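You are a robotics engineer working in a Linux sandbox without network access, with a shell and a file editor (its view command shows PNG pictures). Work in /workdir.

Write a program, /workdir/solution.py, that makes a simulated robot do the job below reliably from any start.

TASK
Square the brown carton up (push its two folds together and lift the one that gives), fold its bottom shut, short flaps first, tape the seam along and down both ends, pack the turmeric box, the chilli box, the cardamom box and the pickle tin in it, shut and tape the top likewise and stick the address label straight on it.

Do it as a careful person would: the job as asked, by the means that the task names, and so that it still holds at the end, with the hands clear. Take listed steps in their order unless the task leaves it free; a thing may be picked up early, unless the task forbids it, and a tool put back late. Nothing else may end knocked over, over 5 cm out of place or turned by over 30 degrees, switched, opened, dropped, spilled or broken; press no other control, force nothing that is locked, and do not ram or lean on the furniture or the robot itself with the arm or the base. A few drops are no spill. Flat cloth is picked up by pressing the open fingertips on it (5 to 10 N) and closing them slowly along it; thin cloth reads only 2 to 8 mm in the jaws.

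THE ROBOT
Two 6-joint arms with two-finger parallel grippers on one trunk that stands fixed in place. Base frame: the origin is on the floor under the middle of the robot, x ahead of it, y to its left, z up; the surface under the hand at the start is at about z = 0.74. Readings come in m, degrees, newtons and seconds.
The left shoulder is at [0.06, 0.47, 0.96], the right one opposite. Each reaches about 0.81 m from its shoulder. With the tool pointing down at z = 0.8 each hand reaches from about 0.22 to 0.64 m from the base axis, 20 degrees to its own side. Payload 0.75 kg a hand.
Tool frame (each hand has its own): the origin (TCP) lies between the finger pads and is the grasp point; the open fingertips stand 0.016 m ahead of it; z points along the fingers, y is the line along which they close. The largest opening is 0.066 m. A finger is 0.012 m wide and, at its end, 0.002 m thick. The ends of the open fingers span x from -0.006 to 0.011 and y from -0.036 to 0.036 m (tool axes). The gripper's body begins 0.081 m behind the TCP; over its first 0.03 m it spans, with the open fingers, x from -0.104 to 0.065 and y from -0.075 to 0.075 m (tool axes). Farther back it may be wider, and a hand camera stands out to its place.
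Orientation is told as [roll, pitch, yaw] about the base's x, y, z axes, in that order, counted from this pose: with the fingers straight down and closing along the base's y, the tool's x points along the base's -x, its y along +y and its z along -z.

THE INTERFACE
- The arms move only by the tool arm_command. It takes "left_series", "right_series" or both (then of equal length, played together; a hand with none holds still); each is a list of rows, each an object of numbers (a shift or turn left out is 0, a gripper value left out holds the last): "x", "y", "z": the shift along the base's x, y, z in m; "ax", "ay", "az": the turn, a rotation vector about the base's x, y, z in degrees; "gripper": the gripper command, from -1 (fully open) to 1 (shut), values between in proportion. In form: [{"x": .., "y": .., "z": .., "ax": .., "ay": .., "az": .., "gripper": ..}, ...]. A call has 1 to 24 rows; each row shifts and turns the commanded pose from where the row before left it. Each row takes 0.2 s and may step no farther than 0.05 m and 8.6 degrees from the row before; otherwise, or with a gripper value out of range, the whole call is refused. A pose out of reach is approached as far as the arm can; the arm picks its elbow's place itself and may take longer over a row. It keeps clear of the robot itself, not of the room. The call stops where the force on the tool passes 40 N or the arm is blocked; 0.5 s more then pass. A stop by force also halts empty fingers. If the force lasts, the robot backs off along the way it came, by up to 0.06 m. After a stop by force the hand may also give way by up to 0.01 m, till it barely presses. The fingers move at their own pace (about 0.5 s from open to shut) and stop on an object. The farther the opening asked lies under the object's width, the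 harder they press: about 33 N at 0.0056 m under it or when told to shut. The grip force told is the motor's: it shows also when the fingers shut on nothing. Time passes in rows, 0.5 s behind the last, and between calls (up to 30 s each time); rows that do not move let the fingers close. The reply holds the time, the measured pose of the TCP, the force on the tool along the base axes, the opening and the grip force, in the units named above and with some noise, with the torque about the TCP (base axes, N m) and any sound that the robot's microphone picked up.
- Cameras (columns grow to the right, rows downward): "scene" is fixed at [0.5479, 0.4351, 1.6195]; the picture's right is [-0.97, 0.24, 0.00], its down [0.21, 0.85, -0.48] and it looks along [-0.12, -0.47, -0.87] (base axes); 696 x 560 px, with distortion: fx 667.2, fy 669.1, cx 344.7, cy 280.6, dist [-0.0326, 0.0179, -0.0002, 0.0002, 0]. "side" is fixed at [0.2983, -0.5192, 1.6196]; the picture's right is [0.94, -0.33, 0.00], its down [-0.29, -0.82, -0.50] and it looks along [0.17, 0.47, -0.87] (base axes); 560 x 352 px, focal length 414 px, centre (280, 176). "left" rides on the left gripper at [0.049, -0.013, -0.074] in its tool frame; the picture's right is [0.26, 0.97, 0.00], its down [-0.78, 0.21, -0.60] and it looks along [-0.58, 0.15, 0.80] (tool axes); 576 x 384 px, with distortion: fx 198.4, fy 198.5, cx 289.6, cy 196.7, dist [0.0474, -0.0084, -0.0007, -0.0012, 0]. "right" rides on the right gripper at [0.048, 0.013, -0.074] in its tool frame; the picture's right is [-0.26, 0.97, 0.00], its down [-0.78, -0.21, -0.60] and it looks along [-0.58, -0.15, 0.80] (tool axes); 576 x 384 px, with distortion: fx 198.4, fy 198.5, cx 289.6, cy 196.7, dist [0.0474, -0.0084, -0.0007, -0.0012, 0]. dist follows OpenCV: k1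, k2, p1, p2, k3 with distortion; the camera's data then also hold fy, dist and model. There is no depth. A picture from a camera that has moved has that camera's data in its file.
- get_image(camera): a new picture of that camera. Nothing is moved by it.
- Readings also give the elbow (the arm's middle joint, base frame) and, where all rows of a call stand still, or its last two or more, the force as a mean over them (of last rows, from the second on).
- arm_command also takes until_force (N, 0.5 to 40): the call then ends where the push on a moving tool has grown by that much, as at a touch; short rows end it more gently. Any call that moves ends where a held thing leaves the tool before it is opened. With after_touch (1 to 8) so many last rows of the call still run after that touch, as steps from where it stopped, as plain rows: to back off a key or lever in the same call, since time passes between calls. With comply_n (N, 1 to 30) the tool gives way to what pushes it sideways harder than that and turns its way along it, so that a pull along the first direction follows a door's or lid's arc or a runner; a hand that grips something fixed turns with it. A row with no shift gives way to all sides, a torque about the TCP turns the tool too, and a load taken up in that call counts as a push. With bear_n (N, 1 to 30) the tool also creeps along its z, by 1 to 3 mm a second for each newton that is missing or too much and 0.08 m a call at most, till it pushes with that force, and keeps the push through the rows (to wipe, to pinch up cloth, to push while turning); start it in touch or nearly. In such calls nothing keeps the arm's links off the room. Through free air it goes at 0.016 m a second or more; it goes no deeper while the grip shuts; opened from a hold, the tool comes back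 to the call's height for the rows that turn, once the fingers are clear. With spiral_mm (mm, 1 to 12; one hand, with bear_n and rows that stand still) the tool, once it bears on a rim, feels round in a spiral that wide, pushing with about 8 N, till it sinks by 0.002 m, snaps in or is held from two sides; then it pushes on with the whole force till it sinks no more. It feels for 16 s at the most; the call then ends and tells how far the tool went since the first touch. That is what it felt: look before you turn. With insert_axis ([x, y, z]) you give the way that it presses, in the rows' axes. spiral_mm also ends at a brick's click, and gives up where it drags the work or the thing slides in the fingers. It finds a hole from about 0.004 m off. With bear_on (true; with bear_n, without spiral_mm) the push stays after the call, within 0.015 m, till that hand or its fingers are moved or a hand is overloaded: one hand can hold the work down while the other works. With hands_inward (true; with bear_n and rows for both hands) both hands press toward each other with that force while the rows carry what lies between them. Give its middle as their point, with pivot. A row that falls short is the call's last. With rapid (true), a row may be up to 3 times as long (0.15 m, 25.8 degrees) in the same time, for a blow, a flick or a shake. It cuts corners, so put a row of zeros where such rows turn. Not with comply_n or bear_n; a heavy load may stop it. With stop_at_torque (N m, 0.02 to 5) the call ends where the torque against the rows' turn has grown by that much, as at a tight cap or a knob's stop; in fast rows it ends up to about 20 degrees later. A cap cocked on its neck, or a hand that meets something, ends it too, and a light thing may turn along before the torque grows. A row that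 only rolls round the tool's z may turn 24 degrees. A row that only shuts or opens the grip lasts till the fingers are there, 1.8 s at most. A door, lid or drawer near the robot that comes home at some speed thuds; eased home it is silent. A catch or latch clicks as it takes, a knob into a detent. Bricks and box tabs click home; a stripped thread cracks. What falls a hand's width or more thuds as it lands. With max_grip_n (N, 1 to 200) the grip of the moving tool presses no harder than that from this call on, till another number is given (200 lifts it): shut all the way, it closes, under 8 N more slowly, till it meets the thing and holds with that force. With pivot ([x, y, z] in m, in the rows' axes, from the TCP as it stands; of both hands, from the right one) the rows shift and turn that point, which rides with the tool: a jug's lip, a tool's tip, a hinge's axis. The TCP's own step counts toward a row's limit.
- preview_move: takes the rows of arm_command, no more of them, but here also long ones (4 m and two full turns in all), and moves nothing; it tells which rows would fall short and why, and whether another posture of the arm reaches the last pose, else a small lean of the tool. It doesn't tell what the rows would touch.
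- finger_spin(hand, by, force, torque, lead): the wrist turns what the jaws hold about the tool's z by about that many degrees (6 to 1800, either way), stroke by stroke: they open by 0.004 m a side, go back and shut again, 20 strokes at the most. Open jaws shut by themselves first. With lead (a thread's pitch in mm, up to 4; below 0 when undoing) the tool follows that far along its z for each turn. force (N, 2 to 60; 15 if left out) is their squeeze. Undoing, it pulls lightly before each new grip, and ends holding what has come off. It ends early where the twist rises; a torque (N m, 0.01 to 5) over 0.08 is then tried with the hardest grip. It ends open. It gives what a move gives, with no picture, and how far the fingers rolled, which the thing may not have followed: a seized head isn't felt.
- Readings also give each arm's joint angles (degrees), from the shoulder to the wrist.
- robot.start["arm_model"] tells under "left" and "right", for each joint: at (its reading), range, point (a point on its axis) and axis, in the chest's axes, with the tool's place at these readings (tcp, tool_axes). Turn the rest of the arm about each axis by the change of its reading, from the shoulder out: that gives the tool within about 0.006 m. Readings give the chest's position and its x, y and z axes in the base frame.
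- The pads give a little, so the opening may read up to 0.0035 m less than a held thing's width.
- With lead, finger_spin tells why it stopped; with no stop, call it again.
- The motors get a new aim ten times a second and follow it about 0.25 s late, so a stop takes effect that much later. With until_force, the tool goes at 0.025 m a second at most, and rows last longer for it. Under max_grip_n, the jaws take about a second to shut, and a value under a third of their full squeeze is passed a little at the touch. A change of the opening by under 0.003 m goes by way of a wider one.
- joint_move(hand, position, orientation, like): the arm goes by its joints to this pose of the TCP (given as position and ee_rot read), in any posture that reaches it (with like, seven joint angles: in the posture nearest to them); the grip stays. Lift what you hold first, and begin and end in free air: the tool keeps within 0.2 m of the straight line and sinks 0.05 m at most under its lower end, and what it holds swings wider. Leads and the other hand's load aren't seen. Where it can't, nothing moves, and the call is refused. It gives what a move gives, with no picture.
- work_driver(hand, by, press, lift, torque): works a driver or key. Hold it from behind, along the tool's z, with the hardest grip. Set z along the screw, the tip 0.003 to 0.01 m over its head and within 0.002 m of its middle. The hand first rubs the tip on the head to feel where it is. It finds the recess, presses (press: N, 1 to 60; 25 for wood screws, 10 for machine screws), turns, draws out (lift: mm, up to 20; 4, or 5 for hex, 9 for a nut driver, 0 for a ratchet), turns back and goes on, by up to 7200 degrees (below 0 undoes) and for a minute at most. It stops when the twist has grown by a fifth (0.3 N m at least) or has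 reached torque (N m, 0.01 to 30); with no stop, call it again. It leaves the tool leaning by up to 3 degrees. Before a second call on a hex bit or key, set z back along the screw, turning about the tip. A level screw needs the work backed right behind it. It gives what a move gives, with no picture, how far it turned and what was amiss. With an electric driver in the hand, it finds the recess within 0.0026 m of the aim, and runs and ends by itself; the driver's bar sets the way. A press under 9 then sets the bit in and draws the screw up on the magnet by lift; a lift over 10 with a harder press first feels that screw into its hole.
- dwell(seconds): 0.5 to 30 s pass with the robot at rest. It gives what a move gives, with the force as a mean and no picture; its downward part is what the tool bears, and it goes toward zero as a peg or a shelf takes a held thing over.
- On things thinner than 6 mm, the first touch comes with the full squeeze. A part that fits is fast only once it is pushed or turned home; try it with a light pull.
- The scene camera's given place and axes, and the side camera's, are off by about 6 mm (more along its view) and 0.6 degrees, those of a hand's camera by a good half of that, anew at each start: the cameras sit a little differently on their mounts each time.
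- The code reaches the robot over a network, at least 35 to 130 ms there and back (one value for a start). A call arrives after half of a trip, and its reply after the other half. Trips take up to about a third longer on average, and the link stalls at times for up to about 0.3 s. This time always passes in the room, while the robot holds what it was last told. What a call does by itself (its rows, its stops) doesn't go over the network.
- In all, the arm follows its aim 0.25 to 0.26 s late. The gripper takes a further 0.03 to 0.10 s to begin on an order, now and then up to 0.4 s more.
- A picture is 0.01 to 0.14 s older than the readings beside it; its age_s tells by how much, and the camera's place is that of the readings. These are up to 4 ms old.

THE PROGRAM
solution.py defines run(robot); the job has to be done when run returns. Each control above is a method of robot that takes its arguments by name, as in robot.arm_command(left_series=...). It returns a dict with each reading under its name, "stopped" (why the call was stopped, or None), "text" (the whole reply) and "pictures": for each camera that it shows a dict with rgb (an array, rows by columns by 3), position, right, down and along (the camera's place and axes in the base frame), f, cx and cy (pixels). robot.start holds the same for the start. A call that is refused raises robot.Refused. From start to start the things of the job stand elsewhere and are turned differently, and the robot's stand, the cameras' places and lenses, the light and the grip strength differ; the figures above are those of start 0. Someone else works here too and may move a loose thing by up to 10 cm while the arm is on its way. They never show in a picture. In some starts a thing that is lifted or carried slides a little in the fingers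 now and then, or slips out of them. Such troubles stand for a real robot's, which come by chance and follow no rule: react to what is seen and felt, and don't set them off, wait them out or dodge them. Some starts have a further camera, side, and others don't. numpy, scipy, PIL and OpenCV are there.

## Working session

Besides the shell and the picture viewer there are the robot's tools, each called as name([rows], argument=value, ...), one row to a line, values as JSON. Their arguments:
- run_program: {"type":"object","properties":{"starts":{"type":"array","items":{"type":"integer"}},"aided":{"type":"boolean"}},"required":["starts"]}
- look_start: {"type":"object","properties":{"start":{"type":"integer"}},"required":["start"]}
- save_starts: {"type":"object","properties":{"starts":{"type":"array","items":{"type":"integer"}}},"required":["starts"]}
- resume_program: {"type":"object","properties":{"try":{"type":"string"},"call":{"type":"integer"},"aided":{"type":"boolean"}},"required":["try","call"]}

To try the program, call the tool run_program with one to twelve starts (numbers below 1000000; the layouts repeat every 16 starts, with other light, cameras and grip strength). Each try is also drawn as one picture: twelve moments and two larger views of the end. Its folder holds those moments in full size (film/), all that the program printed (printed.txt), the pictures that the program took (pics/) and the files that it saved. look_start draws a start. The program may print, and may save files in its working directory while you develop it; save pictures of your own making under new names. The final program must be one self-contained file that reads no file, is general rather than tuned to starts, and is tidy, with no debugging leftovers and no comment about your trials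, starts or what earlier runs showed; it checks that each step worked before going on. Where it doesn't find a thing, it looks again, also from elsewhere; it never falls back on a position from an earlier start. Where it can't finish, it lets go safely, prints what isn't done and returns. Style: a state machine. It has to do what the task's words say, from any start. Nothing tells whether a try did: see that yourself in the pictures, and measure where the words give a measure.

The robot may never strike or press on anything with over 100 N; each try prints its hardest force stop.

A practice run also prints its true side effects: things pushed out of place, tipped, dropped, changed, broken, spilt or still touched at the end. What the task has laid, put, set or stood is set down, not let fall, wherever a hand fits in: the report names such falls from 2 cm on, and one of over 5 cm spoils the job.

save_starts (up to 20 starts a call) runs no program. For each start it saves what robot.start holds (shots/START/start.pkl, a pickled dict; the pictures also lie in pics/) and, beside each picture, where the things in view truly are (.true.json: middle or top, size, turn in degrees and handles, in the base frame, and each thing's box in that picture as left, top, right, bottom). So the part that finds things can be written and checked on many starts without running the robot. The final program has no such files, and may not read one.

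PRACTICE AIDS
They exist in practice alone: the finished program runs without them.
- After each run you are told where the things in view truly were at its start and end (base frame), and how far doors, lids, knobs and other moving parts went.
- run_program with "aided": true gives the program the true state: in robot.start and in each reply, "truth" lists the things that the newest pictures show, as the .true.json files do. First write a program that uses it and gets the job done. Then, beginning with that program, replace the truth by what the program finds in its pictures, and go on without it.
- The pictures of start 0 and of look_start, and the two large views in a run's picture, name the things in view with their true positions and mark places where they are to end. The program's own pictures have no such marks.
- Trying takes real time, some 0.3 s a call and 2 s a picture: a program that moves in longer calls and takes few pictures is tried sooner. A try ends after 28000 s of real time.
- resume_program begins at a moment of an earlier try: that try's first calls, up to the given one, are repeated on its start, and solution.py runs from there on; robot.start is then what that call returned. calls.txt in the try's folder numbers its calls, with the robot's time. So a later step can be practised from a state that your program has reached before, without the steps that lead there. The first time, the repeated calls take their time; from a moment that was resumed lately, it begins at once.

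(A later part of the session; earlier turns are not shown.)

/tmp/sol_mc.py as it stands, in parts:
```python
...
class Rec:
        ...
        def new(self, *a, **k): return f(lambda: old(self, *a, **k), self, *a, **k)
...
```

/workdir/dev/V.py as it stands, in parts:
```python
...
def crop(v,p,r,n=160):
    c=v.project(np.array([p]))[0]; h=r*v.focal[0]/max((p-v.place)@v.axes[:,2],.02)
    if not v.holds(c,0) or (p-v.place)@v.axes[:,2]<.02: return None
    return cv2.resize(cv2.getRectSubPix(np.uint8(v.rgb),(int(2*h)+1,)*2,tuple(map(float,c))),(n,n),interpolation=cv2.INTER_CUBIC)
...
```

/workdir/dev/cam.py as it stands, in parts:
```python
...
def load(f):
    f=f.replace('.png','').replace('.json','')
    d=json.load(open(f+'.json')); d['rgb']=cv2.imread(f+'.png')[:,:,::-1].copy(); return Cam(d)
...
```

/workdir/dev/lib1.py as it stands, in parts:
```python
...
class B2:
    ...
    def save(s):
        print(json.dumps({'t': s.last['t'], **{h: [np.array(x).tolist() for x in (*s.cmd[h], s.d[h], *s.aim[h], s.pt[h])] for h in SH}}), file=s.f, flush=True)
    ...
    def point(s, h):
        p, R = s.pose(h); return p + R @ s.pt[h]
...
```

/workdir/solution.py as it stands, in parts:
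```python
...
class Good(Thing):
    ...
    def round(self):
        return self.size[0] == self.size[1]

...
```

View /workdir/v/a.png

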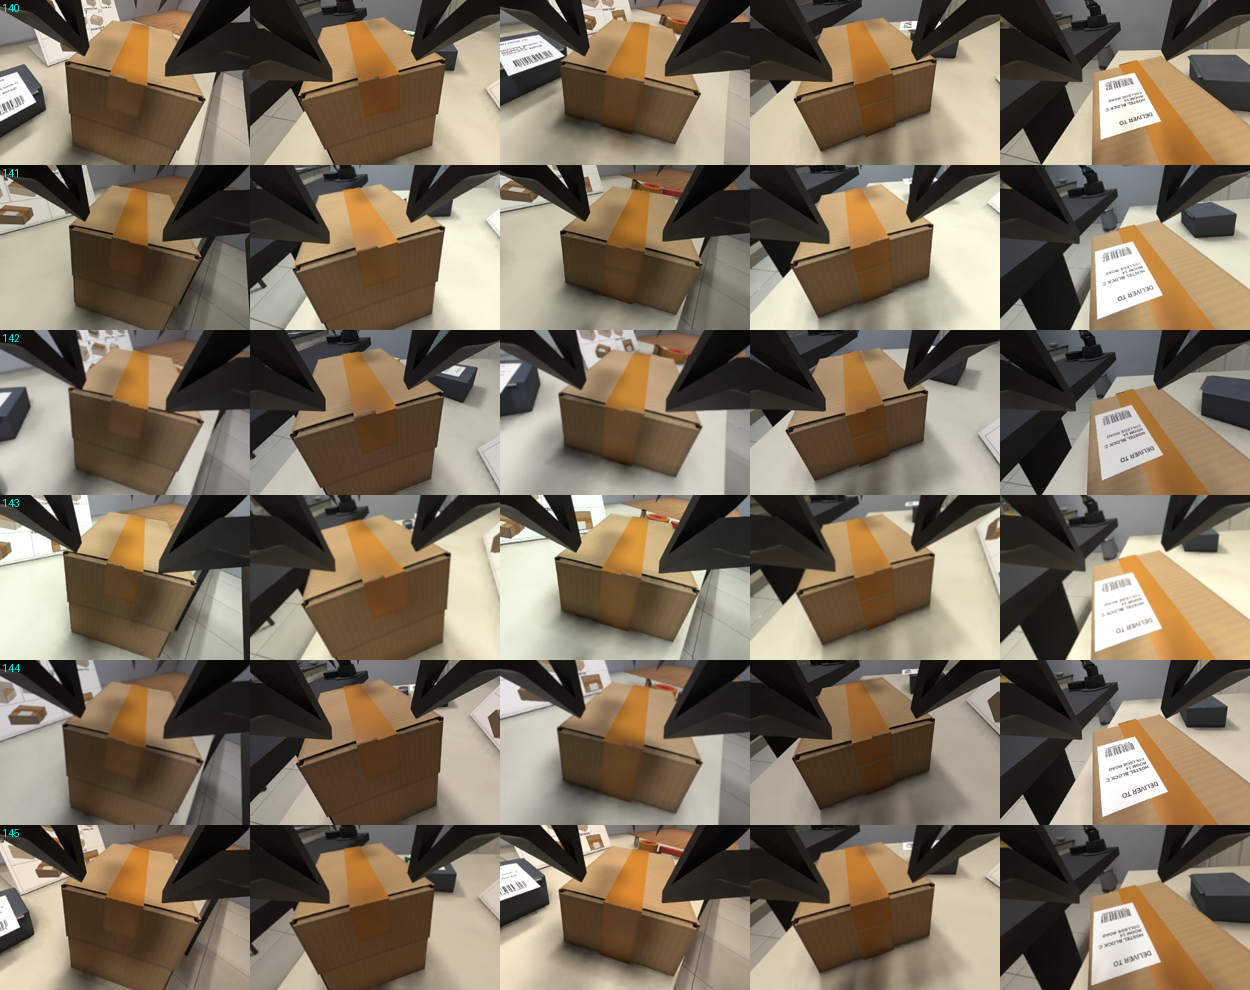

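View /workdir/v/b.png

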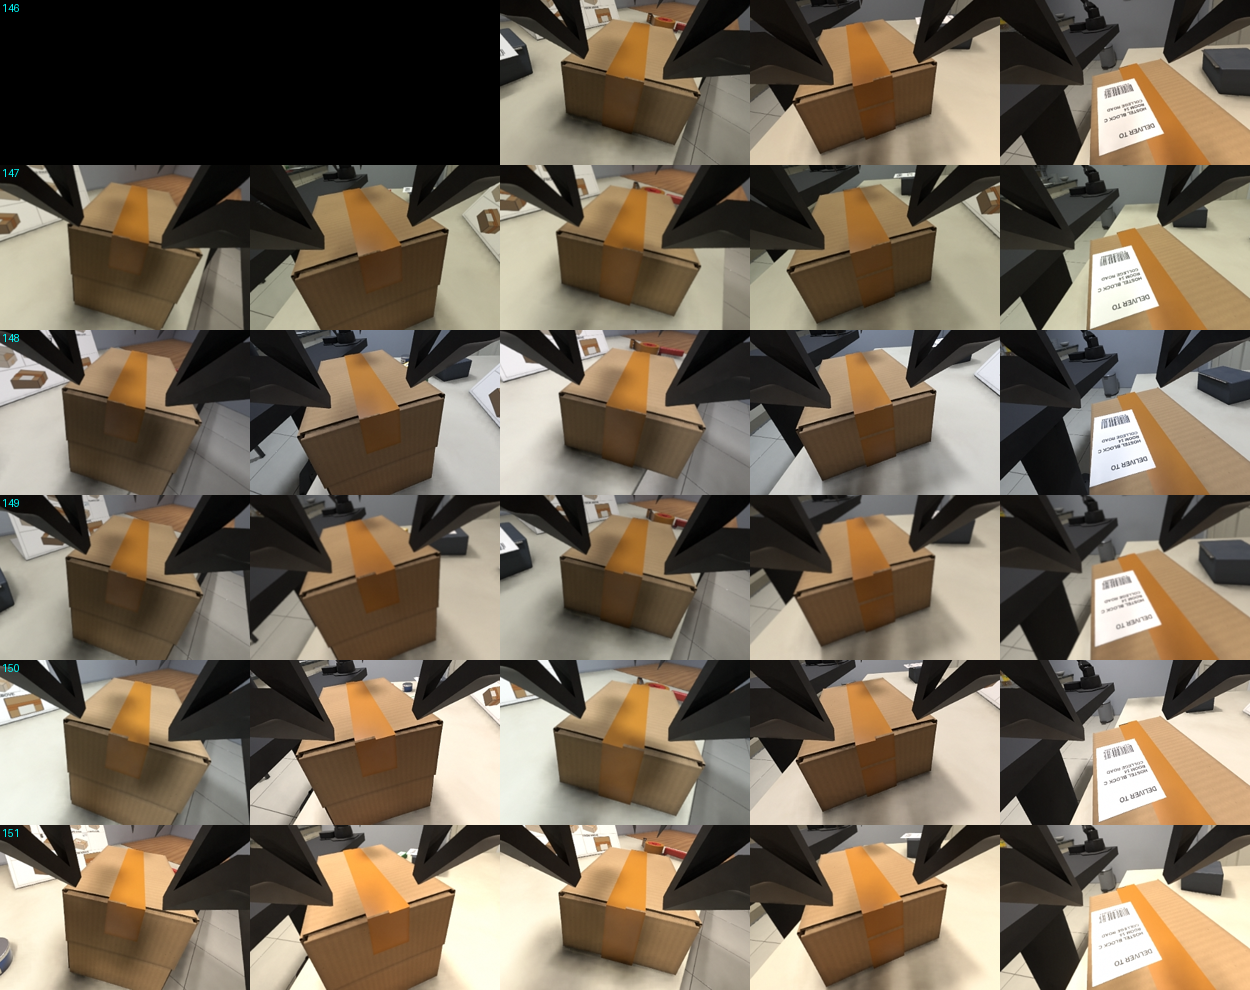

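```bash
cd /workdir && grep -n "def pack" -A62 solution.py; head -3 runs/083_start145/calls.txt | cut -c1-300; for s in 145 146 149; do echo == $s; grep -n -i "stop\|block" runs/083_start$s/calls.txt | cut -c1-260 | head -20; done
```

```text
1462:    def packing_grip(self, good, hold):
1463-        """The good, turned as the right hand best takes it for packing; None where it cannot."""
1464-        def room(turned):
1465-            return min(self.room_at(self.right, turned, hold), 0.02) - abs(wrap(turned.yaw - 65)) / 1e5
1466-        best = max(good.turns(), key=room)
1467-        return best if room(best) > 0.006 else None
1468-
1469-    def hand_over(self, goods, hold):
1470-        """Put one of the goods where the right hand can take it."""
1471-        handy = vec(self.carton.x - 0.03, 0.03, self.table.height)
1472-        for good in goods:
1473-            spots = sorted(self.free_spots(good), key=lambda pair: norm(pair[1].foot - handy) - min(pair[0], 0.05))
1474-            if self.relocate(good, [spot for _, spot in spots[:150] if self.room_at(self.right, spot, hold) > 0.014]):
1475-                return True
1476-        return False
1477-
1478-    def put_inside(self, along, side):
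1479-        """Set the good in the right hand on the carton's floor, beside its near or far wall."""
1480-        body, arm, c, good = self.body, self.right, self.carton, self.right.held
1481-
1482-        def inside(short, out, lift):
1483-            axes = turn(-c.along * 24 * side) @ leaning(c.along, self.grip.tilt)
1484-            tcp = c.at(along - short, out * side, good.grip_height + 0.008 - c.DEPTH + lift)
1485-            return Goal(tcp + axes @ FINGERTIP, axes)
1486-        self.reach_one("carton", arm, lambda: [[inside(0.015, 0.029, up) for up in (0.2, 0)]], fitting=wrist_down)
1487-        body.move(right=inside(0.015, 0.029, 0.13), step=0.025)
1488-        body.correct(arm)
1489-        body.move(right=[inside(0.015, 0.029, 0.055), inside(0.015, 0.038, 0.04), inside(0.015, 0.038, 0.02),
1490-                         inside(0, 0.038, 0.017), inside(0, 0.038, 0)], step=0.01, may_stop=True)
1491-        if arm.width < 0.02:
1492-            raise Trouble("the %s has slipped out" % good.name)
1493-        if arm.now.place[2] > inside(0, 0, c.DEPTH - good.size[2] - 0.016).place[2]:
1494-            raise Trouble("the %s does not go down" % good.name)
1495-        arm.hold(None)
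1496-        body.move(right=Goal(opening=min(good.size[1] + 0.012, WIDE)))
1497-        body.move(right=[inside(0.008, 0.034, 0.04), inside(0.012, 0.034, 0.2)], step=0.02)
1498-
1499-
1500-# ---------------------------------------------------------------- the carton
1501-
1502-class CartonWork(Bench):
1503-    """Moving, squaring, folding and turning the carton."""
1504-
1505-    @property
1506-    def work_place(self):
1507-        """Where the carton is shut and taped: well on the table and in reach of both hands."""
1508-        if isinstance(self.carton, Carton) and self.carton.upright:
1509-            return Carton(0.436, -0.145, 27, self.table.height)
1510-        return Carton(np.clip(self.table.near + 0.115, 0.41, 0.427), -0.19, 27, self.table.height)
1511-
1512-    @property
1513:    def packing_place(self):
1514-        return Carton(0.44, -0.22, 0, self.table.height, upright=True)
1515-
1516-    @property
1517-    def holding(self):
1518-        """The left hand pressing the long flaps down, a finger on each."""
1519-        c = self.carton
1520-        return Goal(c.at(0.074, 0, 0.007), leaning(-c.along, 42), WIDE, -UP * 16 - c.along * 2)
1521-
1522-    @staticmethod
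1523-    def at_fold(flat, arm, along, up, tilt, ahead=-0.01):
1524-        return Goal(flat.at(along, ahead, up), leaning(arm.sign * flat.along, tilt), 0.05)
1525-
1526-    def squaring_way(self, flat, arm, beyond=0.0):
1527-        """Where a hand goes to open the flat carton; for the left one, last, where the push makes it yield to."""
1528-        left = ((0.256, 0.04, 18), (0.256, 0.002, 18), (0.234 - beyond, 0.002, 18), (0.24, 0.01, 36),
1529-                (0.242, 0.014, 45), (0.244, 0.017, 54), (0.254, 0.007, 52, 0.004))
1530-        right = (-0.186, 0.04, 22), (-0.186, 0.004, 22), (-0.128, 0.055, 17), (-0.09, 0.15, 10), (0.07, 0.17, 22)
1531-        return [self.at_fold(flat, arm, *step) for step in (left if arm is self.left else right)]
1532-
1533-    def goods_keep_out(self, site):
1534-        """Balls round the left hand, and boxes round the carton, while it is opened at a site and stood up."""
1535-        hand = [self.left.balls(q, 0.05) for goal in self.squaring_way(site, self.left)[1::3]
1536-                for q in self.left.postures(goal)[:1]]
1537-        swept = [site.with_values(values).patch()[1] for values in np.linspace(self.carton.values, site.values, 4)[1:]]
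1538-        standing = self.work_place.patch()[1]._replace(half=vec(0.11, 0.19, 0.3))
1539-        return np.vstack(hand), ([] if site is self.carton else swept) + [standing]
1540-
1541-    def suits(self, site, margin):
1542-        """Whether the carton can be opened at a site once the goods are out of the way."""
1543-        fixed = self.obstacles("carton", "table", *GOODS)
1544-        rim = np.array([(*site.at(along, ahead, 0.02), 0)
1545-                        for along in np.linspace(-0.17, 0.24, 15) for ahead in (0, 0.1365)])
1546-
1547-        def can_work(arm):
1548-            return (arm.room_along(self.squaring_way(site, arm, 1.5 * margin), fixed, 12 + 300 * margin) > margin / 2
1549-                    and any(arm.room_along(path[:2], fixed, 12) > 0.002 + margin / 2
1550-                            for path, _ in self.tube_grips(Tube(*site.values, site.table, 70), arm)))
1551-        return (min(site.at(along, 0, 0)[0] for along in (-0.17, 0.24)) > self.table.near + 0.04 + margin
1552-                and abs(site.yaw) < 22 and clearance(rim, fixed) > 0.008 + margin and all(map(can_work, self.arms)))
1553-
1554-    def squaring_site(self):
1555-        """The site for opening the carton that takes the least dragging, turning and clearing; the goods in its way."""
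1556-        flat, best = self.carton, None
1557-        moves = [(np.hypot(x, y) / 50 + effort, vec(x / 50, y / 50, twist)) for x in range(-8, 4) for y in range(-7, 9)
1558-                 for effort, twist in ((0.03, 0), (0.15, -flat.yaw)) if x or y]
1559-        for effort, move in [(0, NONE)] + sorted(moves, key=lambda pair: pair[0]):
1560-            site, margin = (flat.with_values(flat.values + move), 0.01) if effort else (flat, 0)
1561-            if (best is None or effort < best[0]) and self.suits(site, margin):
1562-                keep_out = self.goods_keep_out(site)
1563-                goods = [good for good in self.goods if self.in_the_way(good, keep_out, 0.005 + margin)]
1564-                effort += sum(1 if good.name in self.stuck else 0.05 for good in goods)
1565-                if best is None or effort < best[0]:
1566-                    best = effort, site, goods
1567-        if not best:
1568-            raise Trouble("there is no room to open the carton")
1569-        return best[1:]
1570-
1571-    def open_flat(self):
1572-        """Push the folds together till the carton buckles, and lift the right one."""
1573-        body, flat = self.body, self.carton
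1574-        left, right = (partial(self.at_fold, flat, arm) for arm in self.arms)
1575-
--
2287:    def pack(self):
2288-        """The two large boxes go to the left end, the other two goods to the middle."""
2289-        for good in self.goods:
2290-            if good.fallen and self.carton.patch()[1].distance(good.foot + UP * 0.02) < 0:
2291-                del self.things[good.name]
2292-        goods, count = sorted(self.goods, key=lambda good: good.y), len(GOODS) - len(self.goods)
2293-        if not goods:
2294-            self.done = 3
2295-            return self.place_carton
2296-        if self.bring_back(self.packing_place):
2297-            return self.pack
2298-        due = [good for good in goods if good.size.max() > 0.08 and count < 2] or goods
2299-        hold, along = (Hold(28, behind=0.015), 0.057) if count < 2 else (Hold(10), -0.008)
2300-        turned = next(filter(None, (self.packing_grip(good, hold) for good in due)), None)
2301-        if turned:
2302-            self.body.rest(self.left)
2303-            if self.lift_good(self.right, turned, hold):
2304-                self.put_inside(along, (-1) ** count)
2305-        elif not self.hand_over(due, hold) and not self.draw_near():
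2306-            keep_out = np.array([(self.carton.x - 0.03, 0.03, self.table.height, 0.05)]), due[0].boxes()
2307-            if not self.park([good for good in goods if good is not due[0] and self.in_the_way(good, keep_out, 0.028)],
2308-                             keep_out):
2309-                raise Trouble("the %s cannot be taken" % due[0].name)
2310-        return self.pack
2311-
2312-    def label(self):
2313-        if not self.left.held:
2314-            self.bring_back(self.work_place)
2315-            self.take_label()
2316-        askew = self.stick_label(self.grip)
2317-        if askew is not None and askew < 8:
2318-            self.done = 5
2319-        self.body.rest(self.right)
2320-        return None
2321-
2322-    def let_go(self, keep=()):
2323-        """Put down what the hands hold, and take them clear."""
2324-        body = self.body
2325-        body.take(body.robot.dwell(seconds=0.5))
2326-        for arm in self.arms if self.right.held else self.arms[::-1]:
2327-            held = arm.held
2328-            x, y, _ = arm.hand.place
2329-            if isinstance(held, Good) and arm.width < 0.012:
2330-                self.things[held.name] = replace(held, x=x, y=y, fallen=True)
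2331-            elif isinstance(held, FallenGun) or isinstance(held, Gun) and arm.width < 0.012:
2332-                self.things["gun"] = FallenGun(x, y, 0, held.table)
2333-            elif isinstance(held, Gun):
2334-                away = unit((arm.now.place - self.carton.foot) * vec(1, 1, 0)) * 0.03
2335-                body.rest(self.left)
2336-                body.retreat(arm, [arm.by(away), arm.by(away + UP * 0.1)], [arm.by(UP * 0.1)])
2337-                self.put_gun_back()
2338-            elif isinstance(held, Good):
2339-                body.retreat(arm, [arm.by(UP * 0.2)], [arm.by(UP * 0.1)])
2340-                self.put_down(arm, held)
2341-            if held not in keep:
2342-                arm.hold(None)
2343-                arm.point = FINGERTIP
2344-                body.move_one(arm, Goal(arm.goal.place, None, min(arm.width + 0.02, WIDE)), may_stop=True)
2345-            if np.abs(arm.aim - body.REST).max() > 10:
2346-                body.retreat(arm, [arm.back(0.07)], [arm.back(0.03)])
2347-        body.rest(*self.arms)
2348-
2349-    def recover(self):
1 3.6 s arm_command
2 3.7 s get_image
3 3.8 s get_image
== 145
== 146
== 149
```

```bash
cd /workdir && cat > /tmp/c.py <<'E'
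import glob,json,numpy as np,cv2
from PIL import Image,ImageDraw
from multiprocessing import Pool
def proj(j,P):
    d=P-np.array(j['position']); z=d@np.array(j['along'])
    return np.c_[d@np.array(j['right'])/z*j['f']+j['cx'], d@np.array(j['down'])/z*j['f']+j['cy']],z
P=np.array([[.44+a,-.21+b,z] for a in(-.08,.08) for b in(-.13,.13) for z in(.745,.8)])
def one(d):
    F=sorted(glob.glob(d+'/pics/*.png')); N=int(F[-1].split('/')[-1][:3]); S=[]
    for f in F:
        n=int(f.split('/')[-1][:3]); cam=f.split('_')[-1][:-4]
        if n<N*.5: continue
        j=json.load(open(f[:-3]+'json')); uv,z=proj(j,P)
        if z.min()<.05: continue
        im=np.asarray(Image.open(f).convert('RGB')); m=np.zeros(im.shape[:2],np.uint8); cv2.fillConvexPoly(m,cv2.convexHull(uv.astype(np.int32)),1)
        h=cv2.cvtColor(im,cv2.COLOR_RGB2HSV); g=((h[...,0]>38)&(h[...,0]<85)&(h[...,1]>80)&(h[...,2]>35)&(m>0)).sum()*(z.mean()/j['f'])**2
        if g>2e-4: S.append((n,cam,f,uv.mean(0),j['f']/z.mean()))
    out=[]
    for cams in (('scene',),('right','left')):
        s=[x for x in S if x[1] in cams][-1:]
        if not s: out.append(Image.new('RGB',(220,220))); continue
        n,cam,f,c,k=s[0]; r=.2*k; im=Image.open(f).convert('RGB').crop((int(c[0]-r),int(c[1]-r),int(c[0]+r),int(c[1]+r))).resize((220,220))
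        im=im.point(lambda v:255*(v/255)**.7); ImageDraw.Draw(im).text((2,2),'%s %d'%(d[-3:],n),fill='blue'); out.append(im)
    return out
R=sorted(glob.glob('/workdir/runs/083*')); W=Image.new('RGB',(1320,880))
for i,o in enumerate(Pool(4).map(one,R)):
    for k,im in enumerate(o): W.paste(im,(i%3*440+k*220,i//3*220))
W.save('/workdir/v/c.png')
E
timeout 150 python3 /tmp/c.py
```

```text
(no output)
```

View /workdir/v/c.png

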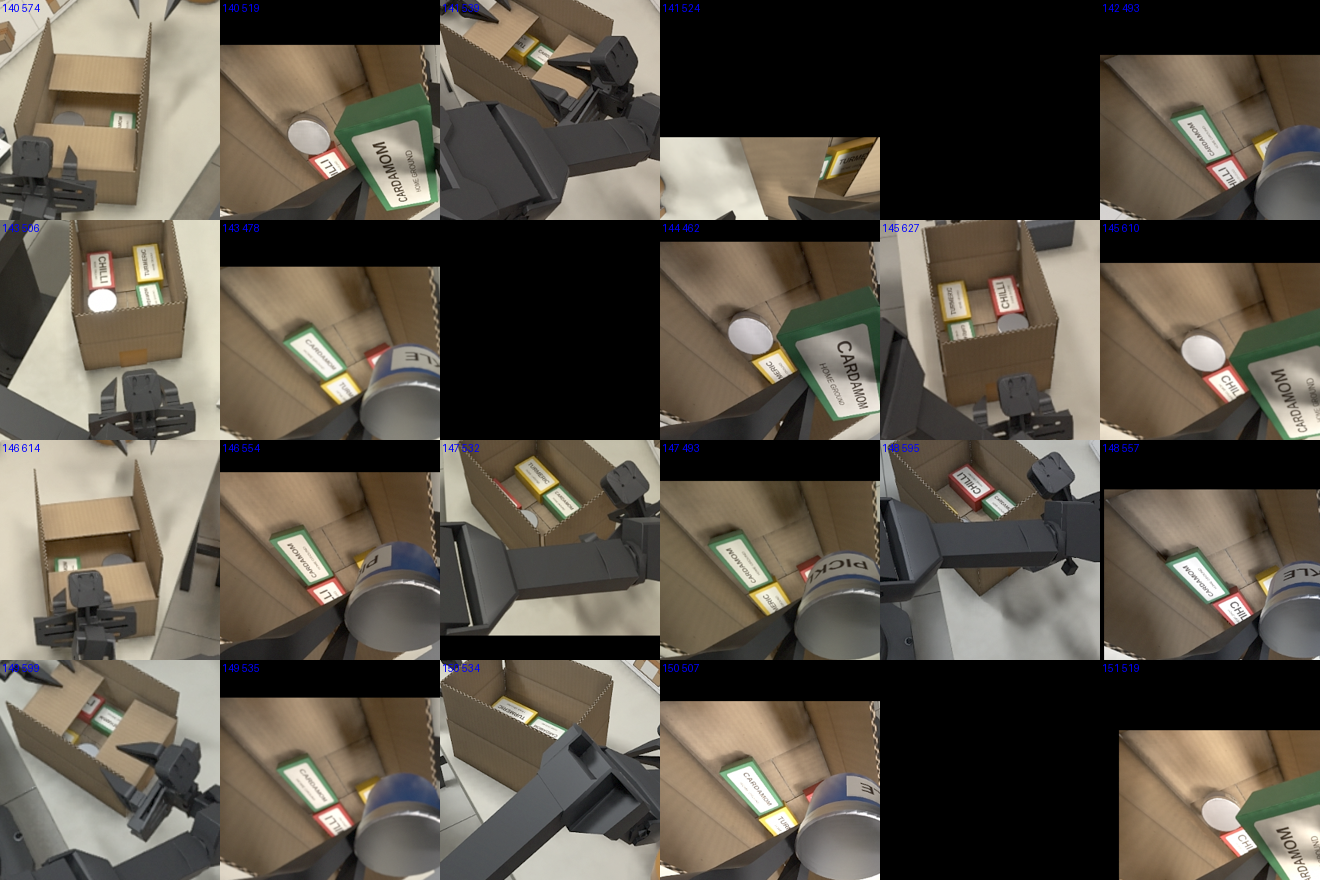

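View /workdir/runs/083_start146/film.png

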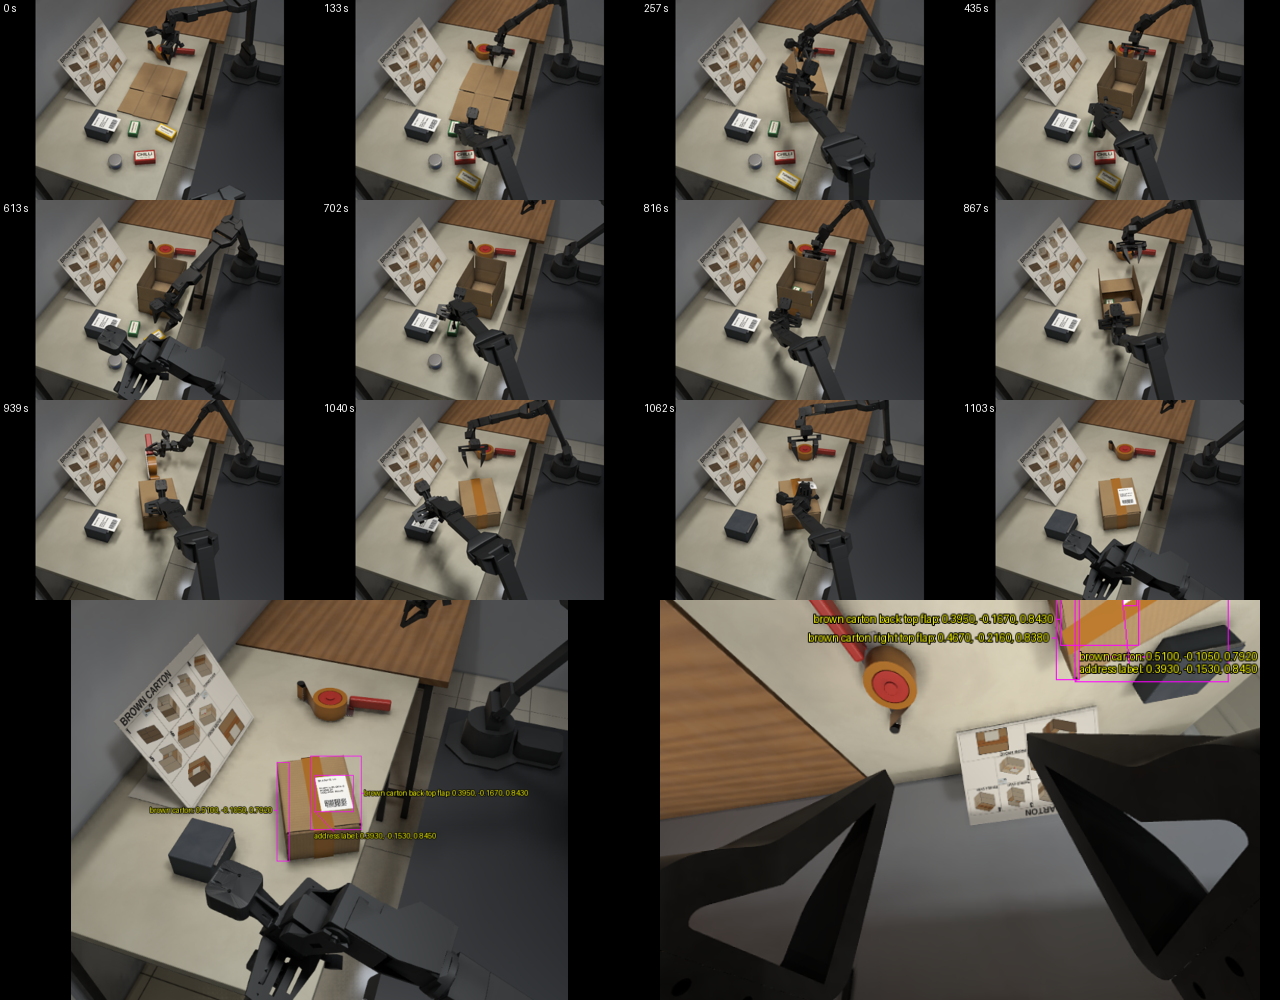

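```bash
cd /workdir && cat > /tmp/d.py <<'E'
import glob,json,numpy as np
from PIL import Image,ImageDraw
R=sorted(glob.glob('/workdir/runs/083*')); W=Image.new('RGB',(1280,1000))
for i,d in enumerate(R):
    im=Image.open(sorted(glob.glob(d+'/film/*.png'))[-1]).convert('RGB').resize((320,257)); ImageDraw.Draw(im).text((2,2),d[-3:],fill='cyan'); W.paste(im,(i%4*320,i//4*257))
d='/workdir/runs/083_start146'; E=[]
for f in sorted(glob.glob(d+'/pics/*_left.json')):
    n=int(f.split('/')[-1][:3])
    try: l,r=json.load(open(f)),json.load(open('%s/pics/%03d_right.json'%(d,n+1)))
    except OSError: continue
    if 200<n<340 and l['along'][1]<-.4 and r['along'][1]>.4: print(n,np.round(l['position'],2),np.round(r['position'],2),np.round(l['along'],2),np.round(r['along'],2)); E.append(n) if .97<l['position'][2]<1.08 and r['position'][0]-l['position'][0]>.1 else 0
k=0
for n in E[-2:]:
    for j,h in enumerate(('left','right')):
        im=Image.open('%s/pics/%03d_%s.png'%(d,n+j,h)).convert('RGB').rotate(180).resize((320,213)); ImageDraw.Draw(im).text((2,2),'146 %d'%(n+j),fill='cyan'); W.paste(im,(k*320,780)); k+=1
W.save('/workdir/v/d.png')
E
python3 /tmp/d.py; for s in 143 145 146 149 150; do echo == $s; grep dwell runs/083_start$s/calls.txt | tr '\n' ';'; echo; done; sed -n 2349,2388p solution.py
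```

```text
204 [ 0.33 -0.04  0.97] [ 0.42 -0.42  0.94] [ 0.57 -0.79 -0.22] [ 0.23  0.97 -0.01]
257 [ 0.45 -0.    0.94] [0.25 0.02 1.03] [-0.04 -0.98  0.18] [0.43 0.73 0.52]
321 [0.43 0.02 1.01] [ 0.42 -0.46  1.02] [ 0.17 -0.94 -0.29] [ 0.12  0.86 -0.49]
== 143
396 596.0 s dwell;
== 145
266 389.8 s dwell;308 476.7 s dwell;439 676.8 s dwell;
== 146
308 469.0 s dwell;431 652.7 s dwell;
== 149
139 214.3 s dwell;
== 150
425 612.2 s dwell;
    def recover(self):
        """Come clear, see how things stand, and go on from there."""
        self.let_go(keep=("label",))
        if not self.things:
            return self.find_things
        lost, c = self.look_round(), self.carton
        if "carton" in lost:
            raise Trouble("the carton was not found")
        gun, home = self.things["gun"], self.gun_home
        if isinstance(gun, FallenGun) and "gun" not in lost:
            if gun.roll or norm(gun.foot - home.foot) > 0.03 or abs(wrap(gun.yaw - home.yaw)) > 12:
                return self.fetch_gun
            self.things["gun"] = Gun(gun.x, gun.y, wrap(gun.yaw), gun.table)
        if isinstance(c, Flat):
            return self.judge_opening
        if self.done == 2:
            return self.pack if len(self.goods) < len(GOODS) else self.check_turn
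        if self.done == 4:
            return self.label
        return self.check_tape if c.taped else self.place_carton


def run(robot):
    job, visits = Job(robot), Counter()
    state, mishaps = job.find_things, (Trouble, robot.Refused, LookupError, ValueError)
    while state:
        visits[state, job.done] += 1
        if visits[state, job.done] > (20 if state in (job.make_room, job.pack) else 10):
            break
        try:
            state = state()
        except mishaps as trouble:
            print("Trouble in %s: %s." % (state.__name__, trouble))
            state = job.recover
    if state:
        try:
            job.let_go()
        except mishaps as trouble:
            print("The hands are not clear: %s." % trouble)
    print("Not done: %s." % "; ".join(job.STEPS[job.done:]) if job.done < len(job.STEPS) else "The job is done.")
```

View /workdir/v/d.png

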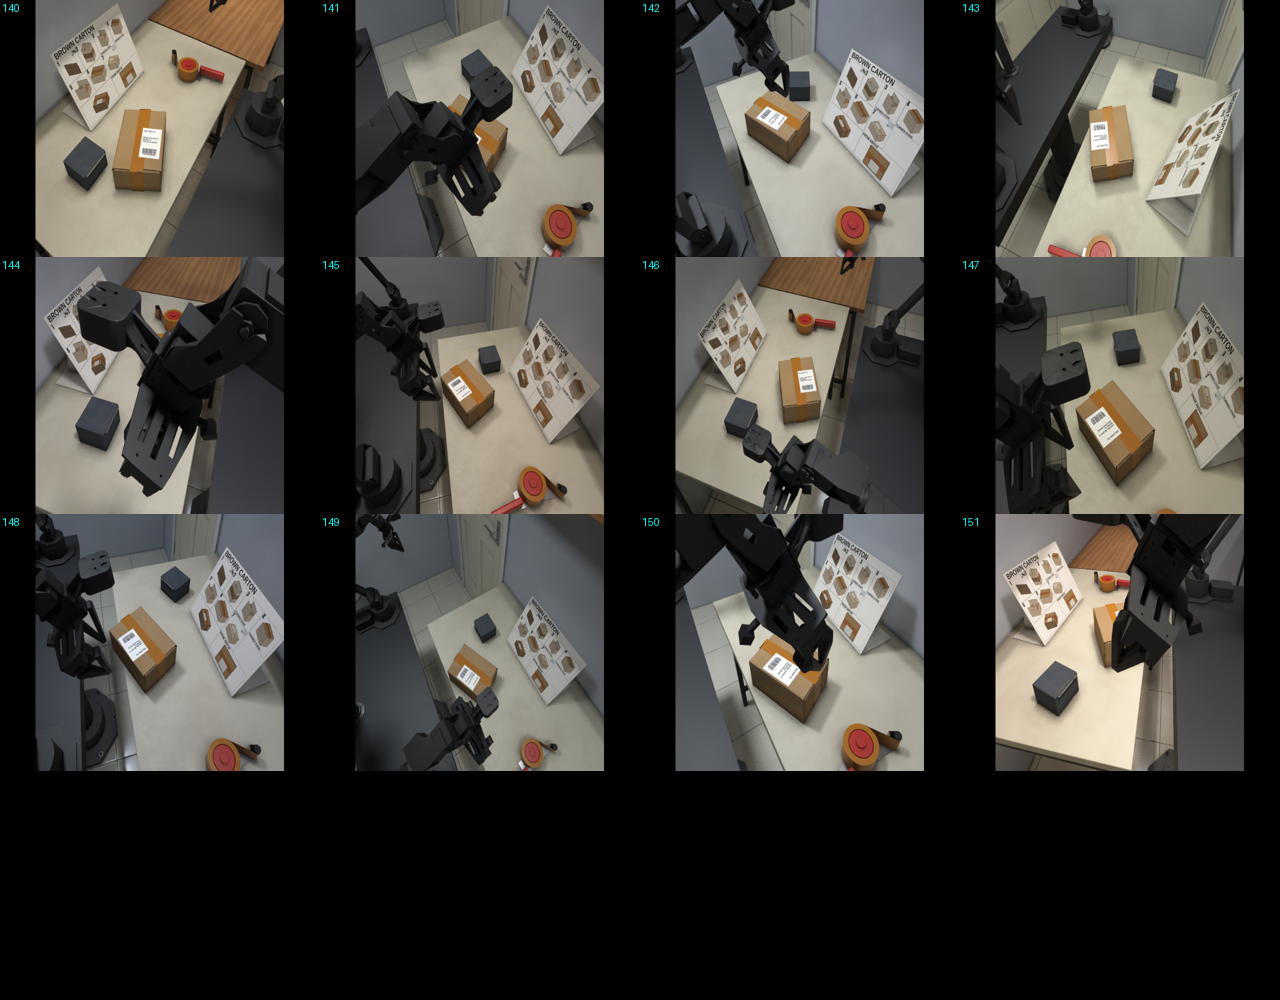

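```bash
cd /workdir && cat > /tmp/e.py <<'E'
import glob,json,numpy as np
from PIL import Image,ImageDraw
def F(s): return {int(f.split('/')[-1][:3]):f for f in sorted(glob.glob('/workdir/runs/083_start%d/pics/*.png'%s))}
def tile(s,f,w,h):
    im=Image.open(f).convert('RGB')
    if 'left' in f or 'right' in f: im=im.rotate(180)
    im=im.resize((w,h)); ImageDraw.Draw(im).text((2,2),'%d %s'%(s,f.split('/')[-1][:-4]),fill='cyan'); return im
f=F(146); L=[n for n in f if 200<=n<=262]; print(L)
W=Image.new('RGB',(1280,171*((len(L[:25])+4)//5)))
for i,n in enumerate(L[:25]): W.paste(tile(146,f[n],256,171),(i%5*256,i//5*171))
W.save('/workdir/v/e.png')
EV=[(143,396),(150,425),(145,266),(145,439),(146,308),(146,431),(149,139)]
W=Image.new('RGB',(1278,142*len(EV)))
for r,(s,c) in enumerate(EV):
    f=F(s); L=[n for n in f if n<c][-3:]+[n for n in f if n>c][:3]
    for i,n in enumerate(L): W.paste(tile(s,f[n],213,142),(i*213,r*142))
W.save('/workdir/v/f.png')
E
python3 /tmp/e.py
```

```text
[204, 205, 206, 207, 211, 212, 213, 223, 224, 225, 226, 229, 230, 231, 232, 233, 234, 235, 236, 240, 241, 242, 243, 248, 249, 250, 251, 257, 258, 259, 260]
```

View /workdir/v/e.png

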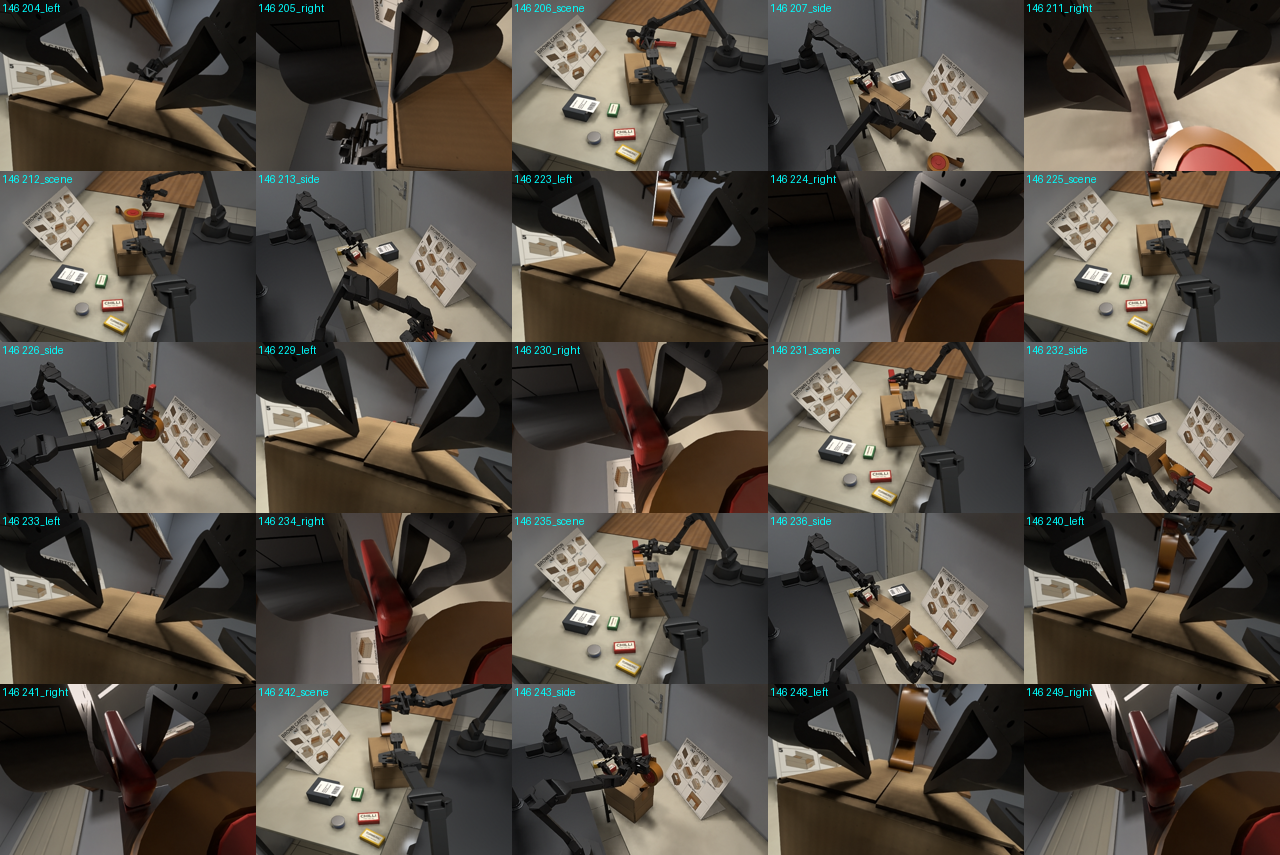

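View /workdir/v/f.png

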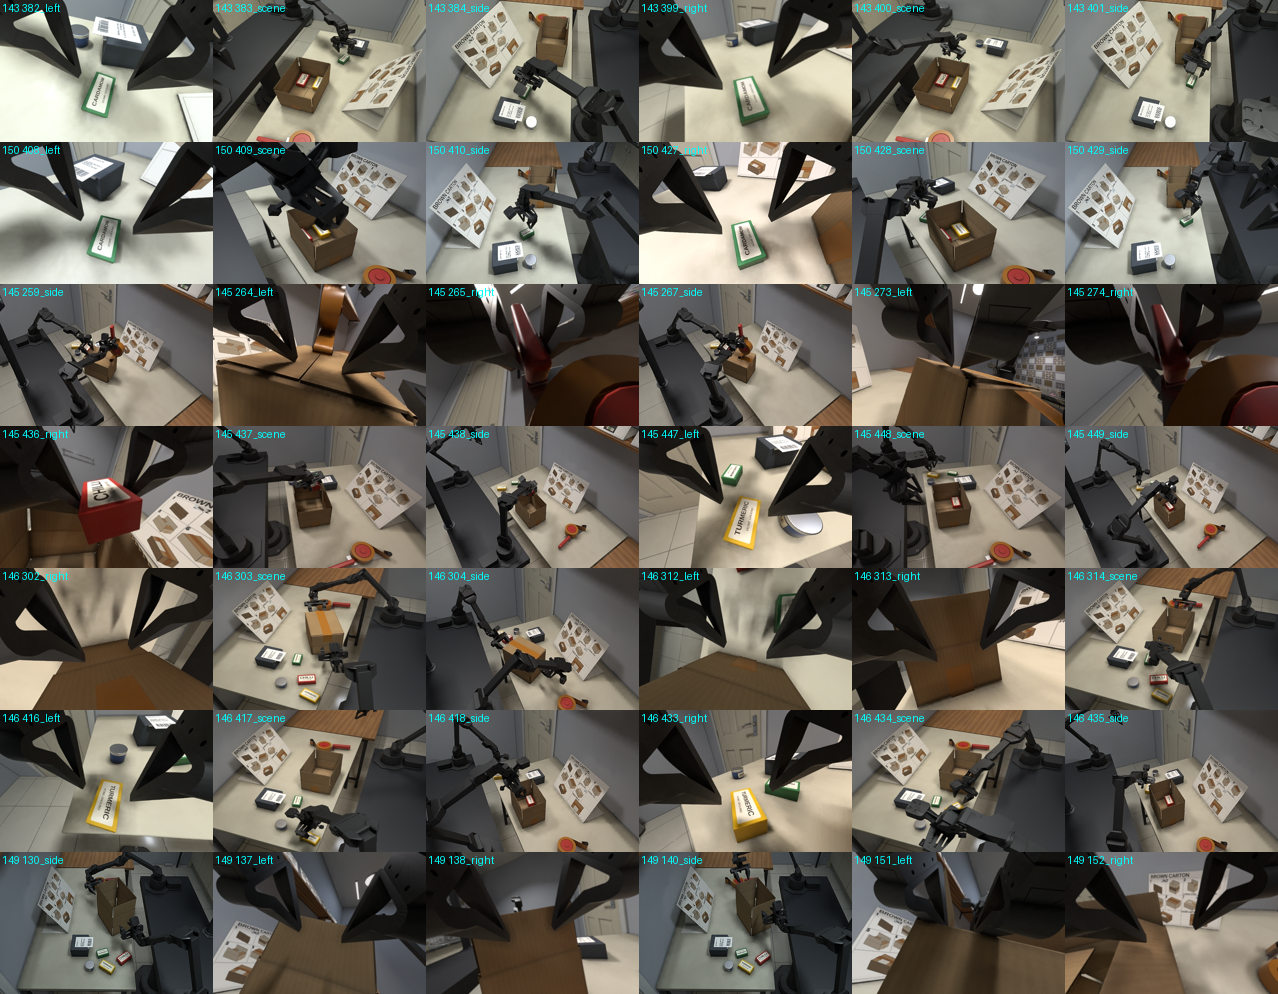

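```bash
cd /workdir && grep -n "dwell\|was stopped" solution.py; cat > /tmp/e.py <<'E'
import glob,json,numpy as np
from PIL import Image,ImageDraw
def load(s):
    d='/workdir/runs/083_start%d'%s
    P=[f for f in sorted(glob.glob(d+'/pics/*.png')) if not f.split('/')[-1].startswith('000')]
    C=[l.split() for l in open(d+'/calls.txt')]; G=[c for c in C if c[3]=='get_image']; print(s,len(P),len(G),len(C))
    return C,[(int(c[0]),c[1],f) for c,f in zip(G,P)]
EV=[(143,396),(150,425),(145,266),(145,308),(145,439),(146,308),(146,431),(149,139)]
W=Image.new('RGB',(1400,133*len(EV)))
for r,(s,c) in enumerate(EV):
    C,G=load(s); print('  ',[' '.join((x[0],x[1],x[3][:5])) for x in C[c-5:c+4]])
    L=[g for g in G if g[0]<c][-4:]+[g for g in G if g[0]>c][:3]
    for i,(n,t,f) in enumerate(L):
        im=Image.open(f).convert('RGB')
        if 'left' in f or 'right' in f: im=im.rotate(180)
        im=im.resize((200,133)); ImageDraw.Draw(im).text((2,2),'%d c%d %ss %s'%(s,n,t,f.split('_')[-1][:-4]),fill='cyan'); W.paste(im,(i*200,r*133))
W.save('/workdir/v/f.png')
E
python3 /tmp/e.py
```

```text
434:            raise Trouble("a move was stopped")
506:                raise Trouble("the %s arm was stopped on its way" % arm.name)
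516:            raise Trouble("an arm was stopped on its way")
2325:        body.take(body.robot.dwell(seconds=0.5))
143 241 241 673
   ['392 594.3 arm_c', '393 594.4 get_i', '394 594.5 get_i', '395 594.6 get_i', '396 596.0 dwell', '397 596.8 arm_c', '398 597.6 arm_c', '399 599.2 arm_c', '400 601.8 arm_c']
150 249 249 710
   ['421 610.8 arm_c', '422 610.8 get_i', '423 610.9 get_i', '424 610.9 get_i', '425 612.2 dwell', '426 613.5 arm_c', '427 614.2 arm_c', '428 615.8 arm_c', '429 618.1 arm_c']
145 289 289 810
   ['262 383.4 arm_c', '263 384.9 joint', '264 386.2 arm_c', '265 388.7 arm_c', '266 389.8 dwell', '267 391.1 arm_c', '268 391.9 arm_c', '269 393.5 arm_c', '270 398.4 arm_c']
145 289 289 810
   ['304 470.8 arm_c', '305 473.0 arm_c', '306 474.0 arm_c', '307 475.6 arm_c', '308 476.7 dwell', '309 477.7 arm_c', '310 479.3 arm_c', '311 480.1 arm_c', '312 482.7 arm_c']
145 289 289 810
   ['435 670.6 arm_c', '436 672.2 arm_c', '437 673.7 arm_c', '438 675.8 arm_c', '439 676.8 dwell', '440 677.6 arm_c', '441 679.0 arm_c', '442 680.6 arm_c', '443 684.8 arm_c']
146 270 270 751
   ['304 462.6 arm_c', '305 464.3 arm_c', '306 465.8 arm_c', '307 467.9 arm_c', '308 469.0 dwell', '309 469.9 arm_c', '310 471.2 arm_c', '311 472.8 arm_c', '312 475.8 arm_c']
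146 270 270 751
   ['427 646.3 arm_c', '428 647.9 arm_c', '429 649.4 arm_c', '430 651.6 arm_c', '431 652.7 dwell', '432 653.6 arm_c', '433 654.4 arm_c', '434 656.0 arm_c', '435 659.8 arm_c']
149 254 254 738
   ['135 208.5 arm_c', '136 209.3 arm_c', '137 212.1 arm_c', '138 213.3 arm_c', '139 214.3 dwell', '140 215.3 arm_c', '141 216.8 arm_c', '142 218.0 arm_c', '143 219.5 arm_c']
```

View /workdir/v/f.png

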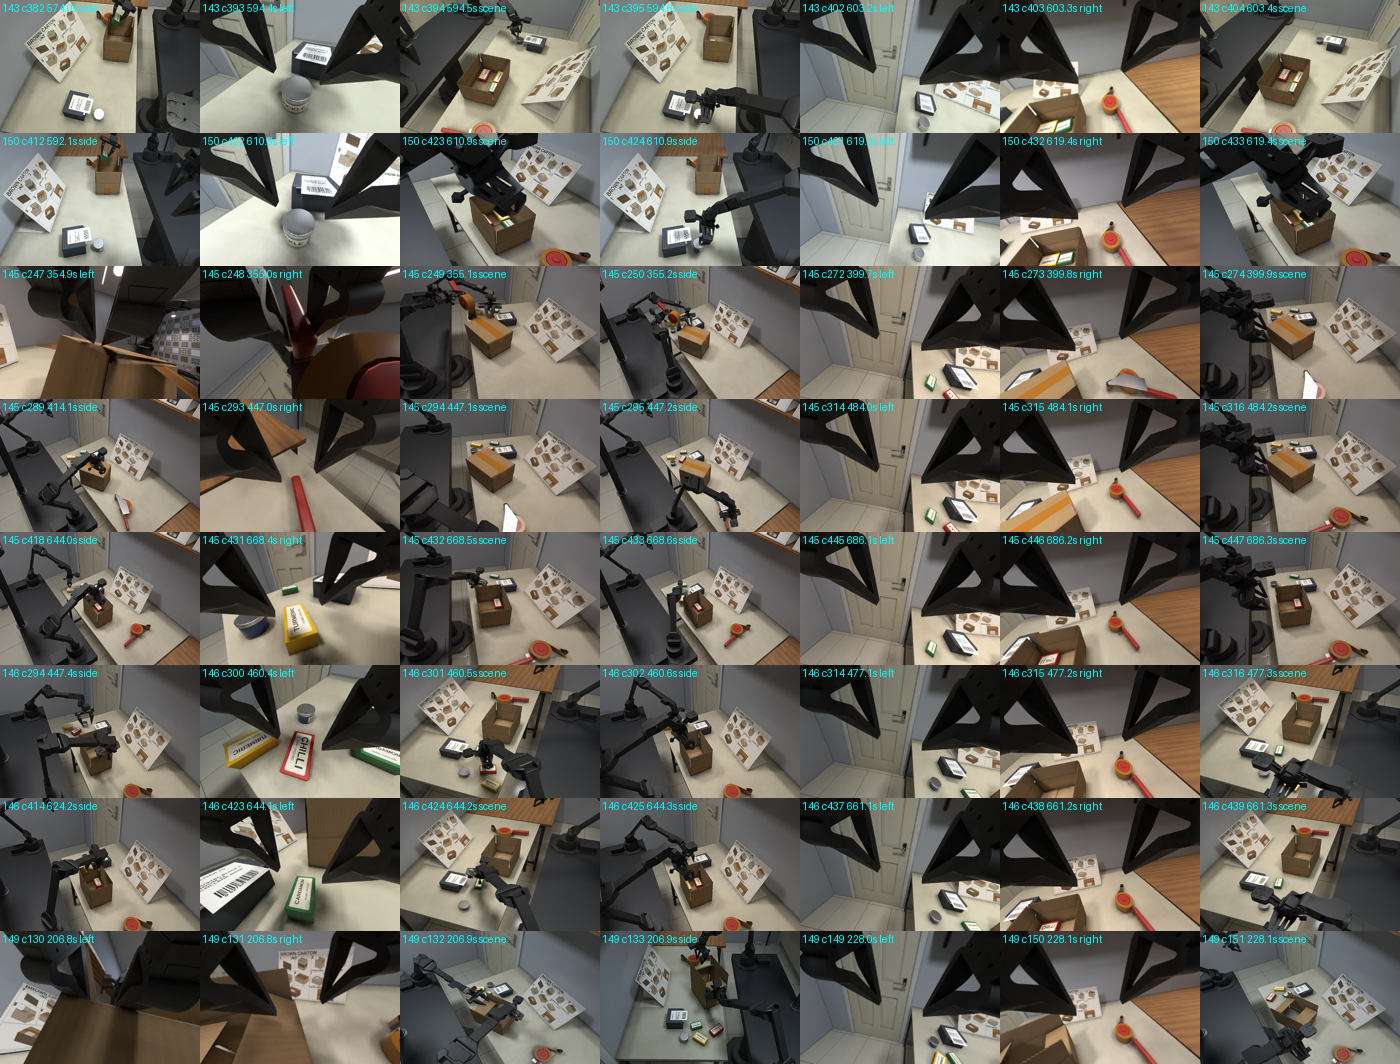

